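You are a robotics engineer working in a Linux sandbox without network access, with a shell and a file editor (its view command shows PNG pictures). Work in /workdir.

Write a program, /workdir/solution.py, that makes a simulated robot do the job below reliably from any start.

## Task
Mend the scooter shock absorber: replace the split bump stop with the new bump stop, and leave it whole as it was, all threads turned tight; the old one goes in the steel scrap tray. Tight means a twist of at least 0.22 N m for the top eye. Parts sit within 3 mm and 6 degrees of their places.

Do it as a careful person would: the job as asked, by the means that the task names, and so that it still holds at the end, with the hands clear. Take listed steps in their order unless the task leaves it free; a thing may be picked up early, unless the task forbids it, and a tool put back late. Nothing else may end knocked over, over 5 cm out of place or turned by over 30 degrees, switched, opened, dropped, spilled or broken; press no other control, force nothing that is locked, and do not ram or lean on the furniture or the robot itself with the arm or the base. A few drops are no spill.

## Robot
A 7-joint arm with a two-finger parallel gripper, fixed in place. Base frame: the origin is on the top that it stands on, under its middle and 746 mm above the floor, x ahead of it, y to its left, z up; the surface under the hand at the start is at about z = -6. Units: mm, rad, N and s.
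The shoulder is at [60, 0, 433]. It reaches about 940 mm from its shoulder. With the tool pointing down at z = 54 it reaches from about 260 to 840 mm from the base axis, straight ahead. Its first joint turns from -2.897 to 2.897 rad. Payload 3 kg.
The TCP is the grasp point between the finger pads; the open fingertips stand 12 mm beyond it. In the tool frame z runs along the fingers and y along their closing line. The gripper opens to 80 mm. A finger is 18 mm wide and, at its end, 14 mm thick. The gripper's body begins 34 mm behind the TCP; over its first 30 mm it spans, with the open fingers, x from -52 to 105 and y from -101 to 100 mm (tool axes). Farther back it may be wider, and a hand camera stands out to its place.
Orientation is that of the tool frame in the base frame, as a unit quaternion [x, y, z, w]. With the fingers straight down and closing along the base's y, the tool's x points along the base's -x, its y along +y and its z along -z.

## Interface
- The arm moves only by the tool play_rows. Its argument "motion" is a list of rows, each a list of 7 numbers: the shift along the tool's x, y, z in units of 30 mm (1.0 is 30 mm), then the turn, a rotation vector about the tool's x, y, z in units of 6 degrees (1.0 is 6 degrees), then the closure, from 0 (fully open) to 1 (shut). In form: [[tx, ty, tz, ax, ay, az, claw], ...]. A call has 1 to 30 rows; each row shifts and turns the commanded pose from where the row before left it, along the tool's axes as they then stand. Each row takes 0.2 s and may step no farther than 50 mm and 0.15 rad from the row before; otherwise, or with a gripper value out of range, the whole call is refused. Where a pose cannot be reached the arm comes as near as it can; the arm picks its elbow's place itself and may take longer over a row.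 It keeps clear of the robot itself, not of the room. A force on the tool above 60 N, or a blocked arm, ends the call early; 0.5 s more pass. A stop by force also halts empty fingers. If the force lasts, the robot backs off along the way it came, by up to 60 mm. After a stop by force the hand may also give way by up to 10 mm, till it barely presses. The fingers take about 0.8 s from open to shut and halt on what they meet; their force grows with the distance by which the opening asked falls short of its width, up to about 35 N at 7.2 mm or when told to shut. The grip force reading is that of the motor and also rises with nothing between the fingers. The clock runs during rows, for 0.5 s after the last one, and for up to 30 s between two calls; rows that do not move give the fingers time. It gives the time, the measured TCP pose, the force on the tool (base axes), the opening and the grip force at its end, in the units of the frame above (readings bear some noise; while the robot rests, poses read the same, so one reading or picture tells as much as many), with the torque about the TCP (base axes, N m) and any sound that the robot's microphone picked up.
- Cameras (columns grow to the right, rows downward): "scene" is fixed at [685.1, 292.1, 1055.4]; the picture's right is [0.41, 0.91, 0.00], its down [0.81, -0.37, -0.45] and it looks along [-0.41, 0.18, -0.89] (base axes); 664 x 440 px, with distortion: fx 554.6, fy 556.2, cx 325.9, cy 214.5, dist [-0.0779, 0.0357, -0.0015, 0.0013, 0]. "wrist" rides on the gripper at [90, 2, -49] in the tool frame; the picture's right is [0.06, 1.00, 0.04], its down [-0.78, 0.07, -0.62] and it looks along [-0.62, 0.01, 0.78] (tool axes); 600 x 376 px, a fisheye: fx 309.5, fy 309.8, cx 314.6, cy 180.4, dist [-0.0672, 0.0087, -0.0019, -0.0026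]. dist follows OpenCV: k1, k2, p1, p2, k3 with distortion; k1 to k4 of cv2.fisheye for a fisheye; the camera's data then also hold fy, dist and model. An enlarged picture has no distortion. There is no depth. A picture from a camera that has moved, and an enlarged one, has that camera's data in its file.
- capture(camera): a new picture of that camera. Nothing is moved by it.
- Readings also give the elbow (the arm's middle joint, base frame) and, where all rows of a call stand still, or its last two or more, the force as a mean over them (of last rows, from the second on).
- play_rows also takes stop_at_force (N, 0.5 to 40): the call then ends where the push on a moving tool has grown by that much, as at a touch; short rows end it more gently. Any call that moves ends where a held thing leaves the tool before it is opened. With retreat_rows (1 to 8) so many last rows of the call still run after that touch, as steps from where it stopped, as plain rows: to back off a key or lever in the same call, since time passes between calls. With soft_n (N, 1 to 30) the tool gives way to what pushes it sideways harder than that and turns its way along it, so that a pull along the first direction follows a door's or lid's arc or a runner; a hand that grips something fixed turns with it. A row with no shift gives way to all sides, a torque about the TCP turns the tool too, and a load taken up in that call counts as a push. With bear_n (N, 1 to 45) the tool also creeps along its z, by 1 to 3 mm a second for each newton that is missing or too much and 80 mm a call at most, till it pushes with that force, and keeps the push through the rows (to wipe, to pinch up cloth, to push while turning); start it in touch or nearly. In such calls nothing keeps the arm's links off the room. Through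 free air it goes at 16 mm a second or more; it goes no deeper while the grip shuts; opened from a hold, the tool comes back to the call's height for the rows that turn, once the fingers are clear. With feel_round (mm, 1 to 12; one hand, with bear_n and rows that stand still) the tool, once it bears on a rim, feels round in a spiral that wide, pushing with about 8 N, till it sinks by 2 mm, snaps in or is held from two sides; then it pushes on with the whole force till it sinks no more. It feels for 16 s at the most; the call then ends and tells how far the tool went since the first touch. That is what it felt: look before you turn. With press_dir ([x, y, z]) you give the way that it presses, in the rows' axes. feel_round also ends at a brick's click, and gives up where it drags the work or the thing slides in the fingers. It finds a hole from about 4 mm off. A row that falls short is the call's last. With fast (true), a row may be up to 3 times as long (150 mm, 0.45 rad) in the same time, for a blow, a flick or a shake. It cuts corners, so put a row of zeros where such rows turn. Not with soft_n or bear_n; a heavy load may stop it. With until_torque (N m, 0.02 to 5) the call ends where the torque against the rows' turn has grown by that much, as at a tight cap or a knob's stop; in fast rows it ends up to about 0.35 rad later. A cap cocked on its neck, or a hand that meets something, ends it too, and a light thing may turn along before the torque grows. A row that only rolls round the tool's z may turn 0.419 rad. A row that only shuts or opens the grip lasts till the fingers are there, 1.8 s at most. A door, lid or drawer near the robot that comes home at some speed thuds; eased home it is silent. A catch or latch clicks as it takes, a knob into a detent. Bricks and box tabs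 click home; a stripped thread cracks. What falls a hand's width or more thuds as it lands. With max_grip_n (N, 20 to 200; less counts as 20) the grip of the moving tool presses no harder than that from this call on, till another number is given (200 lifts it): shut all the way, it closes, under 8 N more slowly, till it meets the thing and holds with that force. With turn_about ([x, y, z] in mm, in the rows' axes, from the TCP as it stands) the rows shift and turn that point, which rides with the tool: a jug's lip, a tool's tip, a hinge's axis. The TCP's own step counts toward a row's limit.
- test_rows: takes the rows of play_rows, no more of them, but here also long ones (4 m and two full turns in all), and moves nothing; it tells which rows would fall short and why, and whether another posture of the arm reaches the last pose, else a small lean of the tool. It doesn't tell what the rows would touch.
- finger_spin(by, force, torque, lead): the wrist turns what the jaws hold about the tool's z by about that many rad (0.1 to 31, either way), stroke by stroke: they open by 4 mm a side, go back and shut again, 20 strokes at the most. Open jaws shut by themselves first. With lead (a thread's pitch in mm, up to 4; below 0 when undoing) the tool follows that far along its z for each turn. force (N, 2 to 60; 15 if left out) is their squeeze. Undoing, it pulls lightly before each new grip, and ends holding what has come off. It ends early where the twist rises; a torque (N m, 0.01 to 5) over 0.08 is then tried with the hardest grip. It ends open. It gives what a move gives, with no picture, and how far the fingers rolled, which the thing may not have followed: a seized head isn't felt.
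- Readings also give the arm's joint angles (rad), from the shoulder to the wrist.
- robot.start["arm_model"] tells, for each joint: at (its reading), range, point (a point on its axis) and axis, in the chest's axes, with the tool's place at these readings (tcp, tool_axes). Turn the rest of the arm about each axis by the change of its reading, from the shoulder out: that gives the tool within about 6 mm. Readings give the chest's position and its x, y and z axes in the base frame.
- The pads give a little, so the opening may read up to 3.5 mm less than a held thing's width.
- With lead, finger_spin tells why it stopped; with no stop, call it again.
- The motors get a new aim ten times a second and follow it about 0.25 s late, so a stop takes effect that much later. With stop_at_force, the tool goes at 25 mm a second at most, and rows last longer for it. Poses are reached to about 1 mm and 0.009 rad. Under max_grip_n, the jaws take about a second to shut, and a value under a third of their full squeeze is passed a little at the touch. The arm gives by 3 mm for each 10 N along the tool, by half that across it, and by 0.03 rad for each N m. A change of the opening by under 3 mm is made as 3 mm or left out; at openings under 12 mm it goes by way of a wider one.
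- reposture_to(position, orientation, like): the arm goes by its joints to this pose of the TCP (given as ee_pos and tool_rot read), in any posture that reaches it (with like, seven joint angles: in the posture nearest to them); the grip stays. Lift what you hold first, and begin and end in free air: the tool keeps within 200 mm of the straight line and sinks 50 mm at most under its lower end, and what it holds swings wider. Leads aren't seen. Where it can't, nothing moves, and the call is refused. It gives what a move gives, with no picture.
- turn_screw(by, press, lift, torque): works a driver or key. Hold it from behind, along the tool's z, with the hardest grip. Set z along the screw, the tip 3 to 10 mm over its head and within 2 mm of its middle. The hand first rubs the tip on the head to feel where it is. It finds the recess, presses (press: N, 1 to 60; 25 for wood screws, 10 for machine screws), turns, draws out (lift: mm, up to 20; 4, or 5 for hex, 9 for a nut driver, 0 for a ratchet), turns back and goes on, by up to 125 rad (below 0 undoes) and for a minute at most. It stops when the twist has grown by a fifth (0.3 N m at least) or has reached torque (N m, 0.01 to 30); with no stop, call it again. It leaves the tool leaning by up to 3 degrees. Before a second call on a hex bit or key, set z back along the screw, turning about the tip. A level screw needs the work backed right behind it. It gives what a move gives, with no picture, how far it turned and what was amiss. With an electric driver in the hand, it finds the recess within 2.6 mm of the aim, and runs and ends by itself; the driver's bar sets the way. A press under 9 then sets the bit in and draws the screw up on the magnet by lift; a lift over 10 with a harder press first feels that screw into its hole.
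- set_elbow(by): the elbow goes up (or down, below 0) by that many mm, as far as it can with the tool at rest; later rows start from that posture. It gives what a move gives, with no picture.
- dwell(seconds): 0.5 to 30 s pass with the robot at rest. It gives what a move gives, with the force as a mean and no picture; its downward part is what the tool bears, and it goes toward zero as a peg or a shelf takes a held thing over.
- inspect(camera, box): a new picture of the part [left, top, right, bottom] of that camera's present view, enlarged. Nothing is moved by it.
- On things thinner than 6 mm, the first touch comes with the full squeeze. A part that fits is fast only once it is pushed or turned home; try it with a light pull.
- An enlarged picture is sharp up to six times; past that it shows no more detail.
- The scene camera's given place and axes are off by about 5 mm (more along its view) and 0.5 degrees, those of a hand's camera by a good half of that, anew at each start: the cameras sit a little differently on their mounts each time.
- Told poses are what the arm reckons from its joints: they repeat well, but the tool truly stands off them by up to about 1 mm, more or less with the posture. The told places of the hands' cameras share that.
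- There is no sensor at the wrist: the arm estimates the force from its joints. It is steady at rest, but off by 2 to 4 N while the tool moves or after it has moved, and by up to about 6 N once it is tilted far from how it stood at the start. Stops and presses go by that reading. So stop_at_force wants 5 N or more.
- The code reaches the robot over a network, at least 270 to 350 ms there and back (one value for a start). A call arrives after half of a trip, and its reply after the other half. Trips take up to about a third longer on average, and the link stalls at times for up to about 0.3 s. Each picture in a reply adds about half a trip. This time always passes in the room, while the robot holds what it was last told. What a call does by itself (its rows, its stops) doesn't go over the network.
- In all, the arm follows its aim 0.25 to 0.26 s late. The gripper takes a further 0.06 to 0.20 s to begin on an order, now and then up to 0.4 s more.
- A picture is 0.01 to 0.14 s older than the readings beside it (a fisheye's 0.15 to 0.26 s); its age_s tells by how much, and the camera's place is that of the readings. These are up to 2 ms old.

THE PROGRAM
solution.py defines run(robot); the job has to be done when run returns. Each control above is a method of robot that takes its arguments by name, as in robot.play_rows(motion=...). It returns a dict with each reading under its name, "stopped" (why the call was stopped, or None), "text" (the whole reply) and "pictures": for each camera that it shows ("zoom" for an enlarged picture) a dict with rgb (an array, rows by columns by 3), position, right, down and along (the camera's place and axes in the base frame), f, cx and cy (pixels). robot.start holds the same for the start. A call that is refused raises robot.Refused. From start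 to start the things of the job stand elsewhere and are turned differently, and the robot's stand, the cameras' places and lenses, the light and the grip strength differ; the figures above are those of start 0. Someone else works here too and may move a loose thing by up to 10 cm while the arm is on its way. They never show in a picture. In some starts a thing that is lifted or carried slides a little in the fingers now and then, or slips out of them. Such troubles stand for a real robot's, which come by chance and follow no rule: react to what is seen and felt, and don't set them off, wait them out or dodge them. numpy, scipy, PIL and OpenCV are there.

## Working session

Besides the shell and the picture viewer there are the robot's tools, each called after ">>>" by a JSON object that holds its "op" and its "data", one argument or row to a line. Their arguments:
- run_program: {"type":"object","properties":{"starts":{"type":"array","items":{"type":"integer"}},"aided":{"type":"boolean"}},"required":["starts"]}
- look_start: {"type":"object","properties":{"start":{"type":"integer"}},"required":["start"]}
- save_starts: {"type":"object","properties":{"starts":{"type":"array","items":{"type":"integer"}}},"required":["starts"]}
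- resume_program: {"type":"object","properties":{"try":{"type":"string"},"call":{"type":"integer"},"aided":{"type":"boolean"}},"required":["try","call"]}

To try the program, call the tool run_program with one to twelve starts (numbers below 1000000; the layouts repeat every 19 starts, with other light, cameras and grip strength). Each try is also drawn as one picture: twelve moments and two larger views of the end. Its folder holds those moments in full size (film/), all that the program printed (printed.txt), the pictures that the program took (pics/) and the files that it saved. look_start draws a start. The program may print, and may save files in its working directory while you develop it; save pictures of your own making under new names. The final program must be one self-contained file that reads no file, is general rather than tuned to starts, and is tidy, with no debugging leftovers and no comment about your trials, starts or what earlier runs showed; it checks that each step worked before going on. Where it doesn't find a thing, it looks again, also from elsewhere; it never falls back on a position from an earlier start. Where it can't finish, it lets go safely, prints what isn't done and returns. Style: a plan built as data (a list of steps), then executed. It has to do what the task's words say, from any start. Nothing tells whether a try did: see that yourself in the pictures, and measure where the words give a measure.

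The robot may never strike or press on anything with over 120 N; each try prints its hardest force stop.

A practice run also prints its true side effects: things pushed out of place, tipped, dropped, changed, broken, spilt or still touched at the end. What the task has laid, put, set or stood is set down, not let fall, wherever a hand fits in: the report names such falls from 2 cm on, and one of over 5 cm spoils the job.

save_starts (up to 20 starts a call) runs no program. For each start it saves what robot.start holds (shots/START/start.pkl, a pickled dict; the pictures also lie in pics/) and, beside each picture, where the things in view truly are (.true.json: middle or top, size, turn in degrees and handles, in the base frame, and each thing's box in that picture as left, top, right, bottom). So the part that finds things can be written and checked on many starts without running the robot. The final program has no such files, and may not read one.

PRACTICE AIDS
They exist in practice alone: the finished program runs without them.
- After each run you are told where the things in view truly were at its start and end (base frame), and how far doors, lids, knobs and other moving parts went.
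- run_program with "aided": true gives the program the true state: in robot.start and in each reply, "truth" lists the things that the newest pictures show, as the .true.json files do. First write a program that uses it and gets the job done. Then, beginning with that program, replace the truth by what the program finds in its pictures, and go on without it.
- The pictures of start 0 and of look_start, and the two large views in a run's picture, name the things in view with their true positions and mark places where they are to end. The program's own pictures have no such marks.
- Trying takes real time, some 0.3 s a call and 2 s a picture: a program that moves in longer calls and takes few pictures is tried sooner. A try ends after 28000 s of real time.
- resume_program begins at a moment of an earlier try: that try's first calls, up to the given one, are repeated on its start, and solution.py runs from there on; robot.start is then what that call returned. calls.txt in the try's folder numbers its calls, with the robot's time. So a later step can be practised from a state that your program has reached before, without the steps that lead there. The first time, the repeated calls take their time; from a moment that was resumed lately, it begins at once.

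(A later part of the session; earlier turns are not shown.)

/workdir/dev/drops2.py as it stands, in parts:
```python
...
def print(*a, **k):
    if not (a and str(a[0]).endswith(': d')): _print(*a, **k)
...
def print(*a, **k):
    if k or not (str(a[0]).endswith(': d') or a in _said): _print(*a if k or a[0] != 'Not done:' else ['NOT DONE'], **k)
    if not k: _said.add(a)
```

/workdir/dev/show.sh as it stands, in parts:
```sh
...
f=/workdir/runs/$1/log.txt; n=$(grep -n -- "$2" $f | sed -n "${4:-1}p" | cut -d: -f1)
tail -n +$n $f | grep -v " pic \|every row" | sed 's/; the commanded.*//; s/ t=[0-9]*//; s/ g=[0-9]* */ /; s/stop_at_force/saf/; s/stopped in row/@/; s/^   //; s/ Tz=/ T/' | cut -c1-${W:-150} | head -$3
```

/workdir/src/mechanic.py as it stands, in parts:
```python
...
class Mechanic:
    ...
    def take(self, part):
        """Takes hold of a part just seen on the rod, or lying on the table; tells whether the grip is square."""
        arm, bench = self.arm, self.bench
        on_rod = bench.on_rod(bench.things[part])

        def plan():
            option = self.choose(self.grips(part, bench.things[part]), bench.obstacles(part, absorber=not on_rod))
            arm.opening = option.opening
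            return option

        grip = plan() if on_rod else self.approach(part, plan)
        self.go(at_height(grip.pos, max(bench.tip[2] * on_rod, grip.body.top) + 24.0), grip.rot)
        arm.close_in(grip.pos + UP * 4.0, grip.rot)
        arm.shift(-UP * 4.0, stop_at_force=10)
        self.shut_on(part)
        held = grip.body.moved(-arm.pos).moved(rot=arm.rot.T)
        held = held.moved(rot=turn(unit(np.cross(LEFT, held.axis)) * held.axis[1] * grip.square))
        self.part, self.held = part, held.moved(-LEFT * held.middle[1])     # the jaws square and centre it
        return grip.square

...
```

>>> {"op": "run_program", "data": {
  "starts": [4,2,5,7,13,0,3,8,9,15,16,17],
  "aided": true
}}

```text
start 4: the program ran to its end; ended at 1065 s after 646 calls; force stops 0; side effects: sh old was dropped, not set down; picture: runs/045_start4/film.png
truly, at the start (base frame, mm): spring seat middle [283.0, 281.0, 59.0], turned 40.0 degrees; new bump stop middle [335.0, 391.0, 1.0], turned -155.0 degrees; coil spring middle [283.0, 281.0, 103.0], turned 40.0 degrees; top plate middle [283.0, 281.0, 148.0], turned 40.0 degrees; top eye middle [283.0, 281.0, 177.0], turned 40.0 degrees; scrap top [508.0, 321.0, -4.0], turned 104.0 degrees; leaflet middle [89.0, 494.0, 128.0], turned 26.0 degrees
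truly, at the end (base frame, mm): 
put the split bump stop in the scrap tray: the split bump stop was not found
put the split bump stop in the scrap tray: the split bump stop does not stay where it is
put the split bump stop in the scrap tray: the jaws missed the split bump stop
put the split bump stop in the scrap tray: the hand does not get up into free air
NOT DONE

start 2: the program ran to its end; ended at 1422 s after 788 calls; force stops 0; side effects: sh old was dropped, not set down; the hand isn't clear of sh eye; picture: runs/045_start2/film.png
truly, at the start (base frame, mm): spring seat middle [175.0, 371.0, 56.0], turned 41.0 degrees; new bump stop middle [276.0, 514.0, 1.0], turned 111.0 degrees; dust sleeve middle [175.0, 371.0, 94.0], turned 41.0 degrees; coil spring middle [175.0, 371.0, 97.0], turned 41.0 degrees; top plate middle [175.0, 371.0, 140.0], turned 41.0 degrees; top eye middle [175.0, 371.0, 169.0], turned -79.0 degrees; scrap top [320.0, 384.0, -3.0], turned 63.0 degrees
truly, at the end (base frame, mm): spring seat middle [176.0, 371.0, 56.0], turned 39.0 degrees; dust sleeve middle [176.0, 371.0, 94.0], turned 152.0 degrees; coil spring middle [174.0, 371.0, 97.0], turned 33.0 degrees; top plate middle [175.0, 372.0, 140.0], turned -85.0 degrees; top eye middle [175.0, 371.0, 173.0], turned 43.0 degrees; split bump stop middle [316.0, 434.0, 8.0], turned -55.0 degrees; scrap top [320.0, 383.0, -3.0], turned 63.0 degrees; leaflet middle [29.0, 490.0, 122.0], turned 42.0 degrees; steel scrap tray middle [320.0, 383.0, 5.0], turned 63.0 degrees
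fit the dust sleeve: the hand has no room or no reach there
The shock absorber is mended.

start 5: the program ran to its end; ended at 1143 s after 651 calls; force stops 1, the hardest at 60 N; side effects: sh old was dropped, not set down; sh spring was dropped, not set down; sh eye was dropped, not set down; sh cup was dropped, not set down; the hand isn't clear of sh eye; picture: runs/045_start5/film.png
truly, at the start (base frame, mm): spring seat middle [303.0, 276.0, 55.0], turned 39.0 degrees; new bump stop middle [434.0, 443.0, -1.0], turned -39.0 degrees; coil spring middle [303.0, 276.0, 97.0], turned 39.0 degrees; top plate middle [303.0, 276.0, 140.0], turned 39.0 degrees; top eye middle [303.0, 276.0, 169.0], turned 39.0 degrees; scrap top [532.0, 336.0, -6.0], turned 9.0 degrees
truly, at the end (base frame, mm): spring seat middle [303.0, 276.0, 55.0], turned 39.0 degrees; coil spring middle [303.0, 275.0, 97.0], turned 34.0 degrees; top plate middle [303.0, 277.0, 140.0], turned 13.0 degrees; top eye middle [303.0, 276.0, 173.0], turned -131.0 degrees; split bump stop middle [552.0, 310.0, 6.0], turned -47.0 degrees; scrap top [532.0, 336.0, -6.0], turned 9.0 degrees; leaflet middle [57.0, 404.0, 131.0], turned 39.0 degrees; steel scrap tray middle [532.0, 336.0, 2.0], turned 9.0 degrees
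The shock absorber is mended.

start 7: the program ran to its end; ended at 577 s after 288 calls; force stops 0; side effects: sh eye was dropped, not set down; picture: runs/045_start7/film.png
truly, at the start (base frame, mm): spring seat middle [196.0, 340.0, 56.0], turned 43.0 degrees; new bump stop middle [445.0, 502.0, 4.0], turned -142.0 degrees; coil spring middle [196.0, 340.0, 97.0], turned 43.0 degrees; top plate middle [196.0, 340.0, 139.0], turned 43.0 degrees; top eye middle [196.0, 340.0, 167.0], turned 27.0 degrees; scrap top [294.0, 271.0, -1.0], turned 54.0 degrees; leaflet middle [119.0, 591.0, 123.0], turned 41.0 degrees; steel scrap tray middle [294.0, 271.0, 7.0], turned 54.0 degrees
truly, at the end (base frame, mm): spring seat middle [197.0, 340.0, 56.0], turned 43.0 degrees; new bump stop middle [445.0, 502.0, 4.0], turned -142.0 degrees; steel stop ring middle [339.0, 280.0, 4.0], turned -46.0 degrees; dust sleeve middle [412.0, 295.0, 27.0], turned 23.0 degrees; coil spring middle [396.0, 377.0, 31.0], turned 31.0 degrees; top plate middle [283.0, 438.0, 0.0], turned 80.0 degrees; top eye middle [243.0, 395.0, 9.0], turned 135.0 degrees; split bump stop middle [197.0, 340.0, 103.0], turned 43.0 degrees; scrap top [297.0, 273.0, -1.0], turned 54.0 degrees; steel scrap tray middle [297.0, 273.0, 7.0], turned 54.0 degrees
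take off the stop ring: the hand met something on its way down
NOT DONE

start 13: the program ran to its end; ended at 789 s after 466 calls; force stops 0; side effects: sh cup was dropped, not set down; picture: runs/045_start13/film.png
truly, at the start (base frame, mm): spring seat middle [320.0, 455.0, 55.0], turned 43.0 degrees; new bump stop middle [223.0, 361.0, 2.0], turned -1.0 degrees; dust sleeve middle [320.0, 455.0, 92.0], turned 43.0 degrees; coil spring middle [320.0, 455.0, 95.0], turned 43.0 degrees; top plate middle [320.0, 455.0, 137.0], turned 43.0 degrees; top eye middle [320.0, 455.0, 165.0], turned 170.0 degrees; scrap top [438.0, 600.0, -2.0], turned -104.0 degrees; fork oil bottle cap middle [-340.0, 373.0, 154.0], turned 92.0 degrees
truly, at the end (base frame, mm): spring seat middle [320.0, 455.0, 55.0], turned 43.0 degrees; new bump stop middle [218.0, 357.0, 2.0], turned -1.0 degrees; steel stop ring middle [320.0, 455.0, 114.0], turned 43.0 degrees; dust sleeve middle [320.0, 437.0, 157.0], turned 33.0 degrees; coil spring middle [442.0, 506.0, 14.0], turned -89.0 degrees; top plate middle [392.0, 396.0, -1.0], turned 34.0 degrees; top eye middle [165.0, 391.0, 4.0], turned -116.0 degrees; split bump stop middle [320.0, 455.0, 101.0], turned 43.0 degrees; scrap top [438.0, 601.0, -2.0], turned -104.0 degrees; leaflet middle [135.0, 682.0, 128.0], turned 51.0 degrees
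take off the dust sleeve: the dust sleeve was not found
NOT DONE

start 0: the program ran to its end; ended at 1310 s after 719 calls; force stops 0; side effects: sh old was dropped, not set down; the hand isn't clear of sh eye; picture: runs/045_start0/film.png
truly, at the start (base frame, mm): spring seat middle [219.0, 372.0, 61.0], turned 49.0 degrees; new bump stop middle [250.0, 476.0, 3.0], turned 123.0 degrees; dust sleeve middle [219.0, 372.0, 101.0], turned 49.0 degrees; coil spring middle [219.0, 372.0, 106.0], turned 49.0 degrees; top plate middle [219.0, 372.0, 151.0], turned 49.0 degrees; top eye middle [219.0, 372.0, 181.0], turned 49.0 degrees; scrap top [381.0, 664.0, -3.0], turned 31.0 degrees
truly, at the end (base frame, mm): spring seat middle [219.0, 372.0, 61.0], turned 42.0 degrees; coil spring middle [219.0, 372.0, 106.0], turned -82.0 degrees; top plate middle [218.0, 371.0, 151.0], turned 81.0 degrees; top eye middle [219.0, 372.0, 187.0], turned 67.0 degrees; split bump stop middle [408.0, 717.0, 10.0], turned -59.0 degrees; scrap top [382.0, 665.0, -3.0], turned 31.0 degrees; leaflet middle [79.0, 530.0, 132.0], turned 47.0 degrees; steel scrap tray middle [382.0, 665.0, 6.0], turned 31.0 degrees
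put the split bump stop in the scrap tray: the split bump stop was not found
The shock absorber is mended.

start 3: the program ran to its end; ended at 1168 s after 667 calls; force stops 0; side effects: sh eye was dropped, not set down; sh spring was dropped, not set down; picture: runs/045_start3/film.png
truly, at the start (base frame, mm): spring seat middle [175.0, 408.0, 56.0], turned 48.0 degrees; new bump stop middle [317.0, 335.0, -1.0], turned 29.0 degrees; dust sleeve middle [175.0, 408.0, 96.0], turned 48.0 degrees; coil spring middle [175.0, 408.0, 100.0], turned 48.0 degrees; top plate middle [175.0, 408.0, 144.0], turned 48.0 degrees; top eye middle [175.0, 408.0, 173.0], turned 48.0 degrees; scrap top [358.0, 527.0, -6.0], turned -50.0 degrees
truly, at the end (base frame, mm): spring seat middle [175.0, 408.0, 56.0], turned 53.0 degrees; dust sleeve middle [176.0, 408.0, 96.0], turned -170.0 degrees; coil spring middle [176.0, 408.0, 100.0], turned 20.0 degrees; top plate middle [176.0, 408.0, 144.0], turned 87.0 degrees; top eye middle [175.0, 408.0, 178.0], turned 164.0 degrees; split bump stop middle [359.0, 527.0, 3.0], turned -114.0 degrees; scrap top [359.0, 528.0, -6.0], turned -49.0 degrees; steel scrap tray middle [359.0, 528.0, 2.0], turned -49.0 degrees; leaflet middle [-5.0, 637.0, 125.0], turned 54.0 degrees
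The shock absorber is mended.

start 8: the program ran to its end; ended at 1436 s after 757 calls; force stops 5, the hardest at 87 N; side effects: none; picture: runs/045_start8/film.png
truly, at the start (base frame, mm): spring seat middle [262.0, 387.0, 58.0], turned 50.0 degrees; new bump stop middle [426.0, 481.0, 6.0], turned -125.0 degrees; dust sleeve middle [262.0, 387.0, 94.0], turned 50.0 degrees; coil spring middle [262.0, 387.0, 98.0], turned 50.0 degrees; top plate middle [262.0, 387.0, 138.0], turned 50.0 degrees; top eye middle [262.0, 387.0, 165.0], turned 50.0 degrees; scrap top [493.0, 593.0, 1.0], turned -64.0 degrees; leaflet middle [146.0, 604.0, 127.0], turned 59.0 degrees; steel scrap tray middle [493.0, 593.0, 9.0], turned -64.0 degrees
truly, at the end (base frame, mm): spring seat middle [262.0, 387.0, 58.0], turned 50.0 degrees; dust sleeve middle [261.0, 387.0, 94.0], turned -114.0 degrees; coil spring middle [261.0, 386.0, 98.0], turned 48.0 degrees; top plate middle [262.0, 387.0, 138.0], turned 17.0 degrees; top eye middle [403.0, 349.0, 11.0], turned 14.0 degrees; split bump stop middle [492.0, 584.0, 10.0], turned 144.0 degrees; scrap top [493.0, 593.0, 1.0], turned -64.0 degrees; leaflet middle [146.0, 604.0, 127.0], turned 59.0 degrees
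take off the top plate: the top plate was not found
fit the stop ring: the hand was held up on its way: out of reach
fit the top eye: the hand was held up on its way: stopped in row 16: the force on the tool passed its limit at 71 N (the readings are from after the stop); the commanded pose is now the measured one
fit the top eye: the hand was held up on its way: stopped in row 2: the force on the tool passed its limit at 70 N (the readings are from after the stop); the commanded pose is now the measured one
fit the top eye: the hand was held up on its way: stopped in row 11: the force on the tool passed its limit at 82 N (the readings are from after the stop); the commanded pose is now the measured one
fit the top eye: the hand was held up on its way: stopped in row 15: the force on the tool passed its limit at 87 N (the readings are from after the stop); the commanded pose is now the measured one
fit the top eye: the hand was held up on its way: stopped in row 3: the force on the tool passed its limit at 73 N (the readings are from after the stop); the commanded pose is now the measured one
NOT DONE

start 9: the program ran to its end; ended at 671 s after 642 calls; force stops 0; side effects: sh old was dropped, not set down; picture: runs/045_start9/film.png
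truly, at the start (base frame, mm): spring seat middle [105.0, 429.0, 61.0], turned 50.0 degrees; new bump stop middle [100.0, 572.0, 4.0], turned -43.0 degrees; coil spring middle [105.0, 429.0, 104.0], turned 50.0 degrees; top plate middle [105.0, 429.0, 148.0], turned 50.0 degrees; top eye middle [105.0, 429.0, 177.0], turned 50.0 degrees; scrap top [328.0, 579.0, -1.0], turned -154.0 degrees; leaflet middle [-61.0, 594.0, 139.0], turned 49.0 degrees
truly, at the end (base frame, mm): spring seat middle [105.0, 429.0, 61.0], turned 50.0 degrees; new bump stop middle [90.0, 591.0, 4.0], turned -17.0 degrees; steel stop ring middle [167.0, 447.0, 7.0], turned 115.0 degrees; dust sleeve middle [173.0, 382.0, 11.0], turned -69.0 degrees; coil spring middle [225.0, 361.0, 17.0], turned -27.0 degrees; top plate middle [252.0, 319.0, 1.0], turned 29.0 degrees; top eye middle [128.0, 613.0, 7.0], turned 3.0 degrees; split bump stop middle [339.0, 889.0, 7.0], turned 125.0 degrees; scrap top [328.0, 579.0, -1.0], turned -154.0 degrees; leaflet middle [-61.0, 595.0, 139.0], turned 49.0 degrees
take off the coil spring: the part slipped out of the fingers
put the split bump stop in the scrap tray: the hand has no room or no reach there
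NOT DONE

start 15: the program ran to its end; ended at 1388 s after 753 calls; force stops 0; side effects: sh spring was dropped, not set down; sh eye was dropped, not set down; the hand isn't clear of sh eye; picture: runs/045_start15/film.png
truly, at the start (base frame, mm): spring seat middle [156.0, 461.0, 65.0], turned 46.0 degrees; new bump stop middle [161.0, 577.0, 6.0], turned -152.0 degrees; coil spring middle [156.0, 461.0, 110.0], turned 46.0 degrees; top plate middle [156.0, 461.0, 156.0], turned 46.0 degrees; top eye middle [156.0, 461.0, 186.0], turned 46.0 degrees; scrap top [384.0, 424.0, 0.0], turned -178.0 degrees; steel scrap tray middle [384.0, 424.0, 8.0], turned -178.0 degrees
truly, at the end (base frame, mm): spring seat middle [155.0, 461.0, 65.0], turned 44.0 degrees; coil spring middle [156.0, 461.0, 110.0], turned -19.0 degrees; top plate middle [156.0, 462.0, 156.0], turned 13.0 degrees; top eye middle [156.0, 461.0, 191.0], turned 139.0 degrees; split bump stop middle [386.0, 432.0, 12.0], turned -180.0 degrees; scrap top [384.0, 425.0, 0.0], turned -178.0 degrees; leaflet middle [10.0, 685.0, 125.0], turned 67.0 degrees; steel scrap tray middle [384.0, 425.0, 8.0], turned -178.0 degrees
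fit the stop ring: the jaws missed the steel stop ring
The shock absorber is mended.

start 16: the program ran to its end; ended at 1280 s after 696 calls; force stops 0; side effects: sh old was dropped, not set down; sh spring was dropped, not set down; sh eye was dropped, not set down; picture: runs/045_start16/film.png
truly, at the start (base frame, mm): spring seat middle [394.0, 87.0, 62.0], turned -2.0 degrees; new bump stop middle [454.0, 8.0, 4.0], turned -28.0 degrees; dust sleeve middle [394.0, 87.0, 102.0], turned -2.0 degrees; coil spring middle [394.0, 87.0, 106.0], turned -2.0 degrees; top plate middle [394.0, 87.0, 151.0], turned -2.0 degrees; top eye middle [394.0, 87.0, 183.0], turned 25.0 degrees; scrap top [545.0, -40.0, -2.0], turned -133.0 degrees
truly, at the end (base frame, mm): spring seat middle [394.0, 87.0, 62.0], turned -2.0 degrees; dust sleeve middle [394.0, 86.0, 102.0], turned -45.0 degrees; coil spring middle [394.0, 86.0, 106.0], turned -90.0 degrees; top plate middle [393.0, 86.0, 151.0], turned 47.0 degrees; top eye middle [394.0, 87.0, 187.0], turned -1.0 degrees; split bump stop middle [580.0, -22.0, 10.0], turned 159.0 degrees; scrap top [546.0, -42.0, -2.0], turned -134.0 degrees; steel scrap tray middle [546.0, -42.0, 6.0], turned -134.0 degrees; leaflet middle [325.0, 386.0, 135.0], turned -6.0 degrees
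The shock absorber is mended.

start 17: the program ran to its end; ended at 1767 s after 1089 calls; force stops 1, the hardest at 71 N; side effects: sh eye was dropped, not set down; sh cup was dropped, not set down; sh spring was dropped, not set down; picture: runs/045_start17/film.png
truly, at the start (base frame, mm): spring seat middle [361.0, 333.0, 66.0], turned 40.0 degrees; new bump stop middle [543.0, 405.0, 7.0], turned 171.0 degrees; coil spring middle [361.0, 333.0, 110.0], turned 40.0 degrees; top plate middle [361.0, 333.0, 156.0], turned 40.0 degrees; top eye middle [361.0, 333.0, 186.0], turned -108.0 degrees; scrap top [604.0, 475.0, 2.0], turned 151.0 degrees; leaflet middle [230.0, 492.0, 125.0], turned 59.0 degrees
truly, at the end (base frame, mm): spring seat middle [362.0, 332.0, 66.0], turned 40.0 degrees; new bump stop middle [361.0, 333.0, 116.0], turned -167.0 degrees; steel stop ring middle [362.0, 332.0, 131.0], turned -176.0 degrees; dust sleeve middle [995.0, 419.0, 15.0], turned 14.0 degrees; coil spring middle [397.0, 192.0, 37.0], turned -8.0 degrees; top plate middle [496.0, 280.0, 4.0], turned 23.0 degrees; top eye middle [403.0, 297.0, 22.0], turned 56.0 degrees; split bump stop middle [605.0, 475.0, 14.0], turned 0.0 degrees; scrap top [606.0, 476.0, 2.0], turned 151.0 degrees; steel scrap tray middle [606.0, 476.0, 10.0], turned 151.0 degrees
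take off the dust sleeve: the dust sleeve was not found
fit the stop ring: the steel stop ring was not found
fit the dust sleeve: the jaws missed the dust sleeve
fit the dust sleeve: the dust sleeve does not stay where it is
fit the dust sleeve: the hand was held up on its way: stopped in row 10: the arm was blocked; the commanded pose is now the measured one
NOT DONE
```

```bash
cd /workdir; f() { sed -n "/STEP $2/,\$p" runs/$1/log.txt | grep -v " pic \|every row\|would fall\|TABLE" | sed 's/; the commanded.*//; s/ t=[0-9]*//; s/ g=[0-9]* */ /; s/stop_at_force/saf/; s/stopped in row/@/; s/^   //; s/ Tz=[^ ]*//; s/ like=[^ ]* orientation=[^ ]*//; s/approached as far as the arm can//' | cut -c1-${5:-170} | sed -n "$3,$4p"; }; f 045_start8 "fit the top eye" 1 50 | grep -v "saf=10\|ROD"; grep "TABLE top eye" runs/045_start8/log.txt | tail -3
```

```text
# STEP fit the top eye call 702 free_run 21.41325161285339
703 [1] p=[263.6,387.1,199.8] y=-117.5 tl=0.3 F=[-2.6,0.5,0.4] w=59.5 
# > take top eye
# CHOSE [320.3,386.0,18.8] twist -0.07 lean 0.8 open 48 room 1 
706 [18] p=[319.1,381.7,146.7] y=-128.4 tl=46.0 F=[-3.5,1.2,2.7] w=47.6 @ 16: the force on the tool passed its limit at 71 N (the readings are from after the stop)
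# FAILED in take the hand was held up on its way: @ 16: the force on the tool passed its limit at 71 N (the readings are from after the stop)
# STEPFAIL fit the top eye the hand was held up on its way: @ 16: the force on the tool passed its limit at 71 N (the readings are from after the stop)
# > recover
707 [1] p=[319.0,381.8,147.0] y=-128.2 tl=45.8 F=[-4.5,0.6,1.5] w=47.6 
708 [16] p=[317.0,383.3,399.1] y=-128.3 tl=45.7 F=[-4.6,2.6,-1.3] w=47.6 
709 reposture_toposition=[319.1,381.7,400.0] p=[318.9,381.2,400.2] y=-124.3 tl=0.1 F=[-2.6,0.9,-0.9] w=47.6 
# STEP fit the top eye call 709 free_run 21.41325161285339
710 [8] p=[261.8,387.5,199.6] y=-117.5 tl=0.2 F=[-1.1,-0.8,0.8] w=47.6 
# > take top eye
# CHOSE [320.3,386.0,18.6] twist 3.07 lean -0.4 open 48 room 1 
713 [30] p=[314.7,378.4,167.2] y=52.0 tl=23.0 F=[-3.6,1.0,1.6] w=47.6 
714 [4] p=[315.8,379.0,153.1] y=51.9 tl=23.0 F=[-3.1,0.8,5.7] w=47.5 @ 2: the force on the tool passed its limit at 70 N (the readings are from after the stop)
# FAILED in take the hand was held up on its way: @ 2: the force on the tool passed its limit at 70 N (the readings are from after the stop)
# STEPFAIL fit the top eye the hand was held up on its way: @ 2: the force on the tool passed its limit at 70 N (the readings are from after the stop)
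# > recover
715 [1] p=[315.8,379.1,153.1] y=51.9 tl=23.0 F=[-3.2,0.8,5.6] w=47.5 
716 [15] p=[314.5,379.1,399.1] y=52.0 tl=23.0 F=[-1.8,1.0,-0.8] w=47.6 
717 reposture_toposition=[315.8,379.0,400.0] p=[315.9,378.9,400.2] y=-123.9 tl=0.1 F=[-2.0,0.2,-0.1] w=47.6 
# STEP fit the top eye call 717 free_run 21.41325161285339
718 [8] p=[261.9,387.7,199.2] y=-117.7 tl=0.3 F=[-1.6,0.4,1.4] w=47.6 
# > take top eye
# CHOSE [320.3,386.0,17.9] twist -0.07 lean 0.25 open 48 room 1 
721 [14] p=[315.6,380.3,153.5] y=-128.2 tl=14.5 F=[-2.5,0.7,2.9] w=47.6 @ 11: the force on the tool passed its limit at 82 N (the readings are from after the stop)
# FAILED in take the hand was held up on its way: @ 11: the force on the tool passed its limit at 82 N (the readings are from after the stop)
# STEPFAIL fit the top eye the hand was held up on its way: @ 11: the force on the tool passed its limit at 82 N (the readings are from after the stop)
# > recover
722 [1] p=[315.5,380.3,153.6] y=-128.3 tl=14.4 F=[-2.5,0.6,2.0] w=47.6 
723 [15] p=[315.4,380.0,399.0] y=-128.2 tl=14.4 F=[-1.8,1.6,-1.8] w=47.6 
724 reposture_toposition=[315.6,380.3,400.0] p=[315.7,380.3,400.2] y=-124.1 tl=0.3 F=[-2.0,-0.4,-0.2] w=47.6 
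# STEP fit the top eye call 724 free_run 21.41325161285339
725 [8] p=[262.2,387.3,199.3] y=-117.7 tl=0.1 F=[-1.8,-0.2,1.7] w=47.6 
# > take top eye
# CHOSE [320.3,386.0,18.8] twist -0.07 lean 0.8 open 48 room 1 
728 [18] p=[313.8,379.1,154.6] y=-128.2 tl=46.0 F=[-4.7,0.7,2.5] w=47.6 @ 15: the force on the tool passed its limit at 87 N (the readings are from after the stop)
# FAILED in take the hand was held up on its way: @ 15: the force on the tool passed its limit at 87 N (the readings are from after the stop)
# STEPFAIL fit the top eye the hand was held up on its way: @ 15: the force on the tool passed its limit at 87 N (the readings are from after the stop)
# > recover
729 [1] p=[313.9,378.9,154.7] y=-128.2 tl=45.9 F=[-4.7,0.5,1.7] w=47.6 
730 [15] p=[314.3,379.8,399.8] y=-128.1 tl=46.0 F=[-4.4,1.5,-1.8] w=47.6 
731 reposture_toposition=[313.8,379.1,400.0] p=[313.9,378.8,399.9] y=-123.9 tl=0.3 F=[-1.7,1.3,-0.1] w=47.6 
# STEP fit the top eye call 731 free_run 21.41325161285339
   # TABLE top eye err [0.5,1.2,0.7] yaw 142.2 tilt 92.8 (0.83, 0.83) true [315,379,8] yaw -38 tilt 93
   # TABLE top eye err [0.6,1.1,0.4] yaw 141.8 tilt 92.8 (0.84, 0.85) true [315,379,8] yaw -38 tilt 93
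   # TABLE top eye err [1.0,0.2,0.1] yaw 141.2 tilt 92.8 (0.89, 0.83) true [315,379,8] yaw -38 tilt 93
```

```bash
cd /workdir && grep -B14 -A4 -m1 "does not get up" runs/045_start4/log.txt | grep -v " pic \|every row\|would fall" | sed 's/; the commanded.*//; s/ t=[0-9]*//; s/ g=[0-9]* */ /; s/stop_at_force/saf/; s/stopped in row/@/; s/^   //; s/ Tz=[^ ]*//; s/ like=[^ ]* orientation=[^ ]*//; s/approached as far as the arm can//' | cut -c1-250; grep "CHOSE\|TABLE split" runs/045_start4/log.txt | tail -3; python3 - <<'E'
import re,glob,numpy as np
for r in ('045_start3','045_start16','045_start15','045_start8','044_start12'):
    out=[];part=None;d=0
    for l in open(f'/workdir/runs/{r}/log.txt'):
        if 'SURVEY tip' in l: tip=np.array(eval(l.split()[3]))
        m=re.search(r'# > take (.*)',l)
        if m: part=m[1].split()[-1]
        if 'DROP at' in l: d=1
        m=re.search(r' p=(\S+) y=\S+ tl=(\S+)',l)
        if m:
            p=np.array(eval(m[1])); tl=float(m[2])
            if d and part in('spring','eye'): out.append(f'D:{part} r{np.linalg.norm((p-tip)[:2]):.0f} z{p[2]-tip[2]:.0f}')
            d=0
        if '> let_go' in l and part in('spring','eye'): out.append(f'L:{part} r{np.linalg.norm((p-tip)[:2]):.0f} z{p[2]-tip[2]:.0f} tl{tl:.0f}')
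    print(r,' | '.join(out))
E
```

```text
# TABLE split bump stop err [277.3,-229.6,4.7] yaw -24.3 tilt 129.4 (0.77, 0.97) unseen
# CHOSE [279.4,-232.0,7.3] twist -0.05 lean -0.2 open 45 room 18 
641 [6] p=[277.5,-229.4,84.0] y=130.8 tl=11.4 F=[-2.3,0.0,-0.9] w=44.8 
# TABLE split bump stop NONE unseen
# > take_stock split bump stop
643 [19] p=[277.5,-229.5,180.6] y=130.5 tl=8.1 F=[0.8,3.3,-4.0] w=44.8 out of reach,: row 6 (row 6: the arm can't take that pose from this posture; short by 9.0 mm and 0.0 rad)
644 [14] p=[277.6,-229.5,180.9] y=130.5 tl=8.1 F=[1.0,3.2,-3.5] w=44.8 @ 1: the arm was blocked (arm near the robot's body)
# FAILED in take_stock the hand does not get up into free air
# STEPFAIL put the split bump stop in the scrap tray the hand does not get up into free air
# > recover
645 [1] p=[277.6,-229.5,180.9] y=130.5 tl=8.1 F=[1.0,3.2,-3.5] w=44.8 
646 [14] p=[277.7,-229.5,181.0] y=130.5 tl=8.1 F=[1.1,3.2,-3.4] w=44.8 @ 1: the arm was blocked (arm near the robot's body)
   # TABLE split bump stop err [277.3,-229.6,4.7] yaw -24.3 tilt 129.4 (0.77, 0.97) unseen
   # CHOSE [279.4,-232.0,7.3] twist -0.05 lean -0.2 open 45 room 18 
   # TABLE split bump stop NONE unseen
045_start3 D:eye r147 z56 | D:spring r244 z28 | D:spring r118 z100 | L:spring r1 z-42 tl44 | D:eye r182 z72 | L:eye r7 z22 tl71
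045_start16 D:eye r89 z57 | D:spring r157 z99 | D:spring r221 z-2 | L:spring r1 z-43 tl67 | D:eye r126 z72 | L:eye r6 z24 tl64
045_start15 D:eye r65 z58 | D:spring r53 z99 | L:spring r213 z-108 tl0 | D:spring r213 z31 | L:spring r1 z-34 tl0 | D:eye r135 z73 | L:eye r5 z22 tl70
045_start8 D:eye r66 z54 | D:spring r145 z-35 | D:spring r119 z31 | L:spring r1 z-37 tl67 | D:eye r54 z47
044_start12 D:eye r130 z54 | D:spring r196 z38 | D:spring r300 z100 | L:spring r1 z-40 tl68 | D:eye r114 z-33 | L:eye r0 z20 tl23
```

```bash
cd /workdir && ls && wc -l src/*.py && cat dev/build.sh && cat dev/ed.py && cat dev/show.sh
```

```text
dev
pics
runs
shots
solution.py
src
start0
  240 src/arm.py
  170 src/bench.py
  652 src/mechanic.py
   77 src/things.py
  358 src/vision.py
 1497 total
#!/bin/bash
# build.sh [dev files...]: solution.py = src + extras
cd /workdir; cat src/arm.py src/vision.py src/things.py src/bench.py src/mechanic.py > solution.py
for f in "$@"; do cat dev/$f.py >> solution.py; done
python3 -c "import solution" ; rm -rf __pycache__; wc -l solution.py
def sub(f,a,b):
    f=f'/workdir/src/{f}.py' if '/' not in f else f; s=open(f).read(); assert s.count(a)==1,(f,s.count(a),a); open(f,'w').write(s.replace(a,b))
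def meth(f,name,new):
    """replace a method or function (from its def to the next thing at the same or lower indent)"""
    import re
    f=f'/workdir/src/{f}.py'; s=open(f).read(); ms=list(re.finditer(rf'^( *)def {name}\(.*\n(?:(?:\1 +.*)?\n)*',s,re.M)); assert len(ms)==1,(name,len(ms))
    m=ms[0]; old=m[0]; tail=old[len(old.rstrip('\n')):]; open(f,'w').write(s[:m.start()]+new.strip('\n')+tail+s[m.end():] if new else s[:m.start()]+s[m.end():])
#!/bin/bash
# show.sh RUN PATTERN LINES [nth]: log from nth match on, compact
f=/workdir/runs/$1/log.txt; n=$(grep -n -- "$2" $f | sed -n "${4:-1}p" | cut -d: -f1)
tail -n +$n $f | grep -v " pic \|every row" | sed 's/; the commanded.*//; s/ t=[0-9]*//; s/ g=[0-9]* */ /; s/stop_at_force/saf/; s/stopped in row/@/; s/^   //; s/ Tz=/ T/' | cut -c1-${W:-150} | head -$3
```

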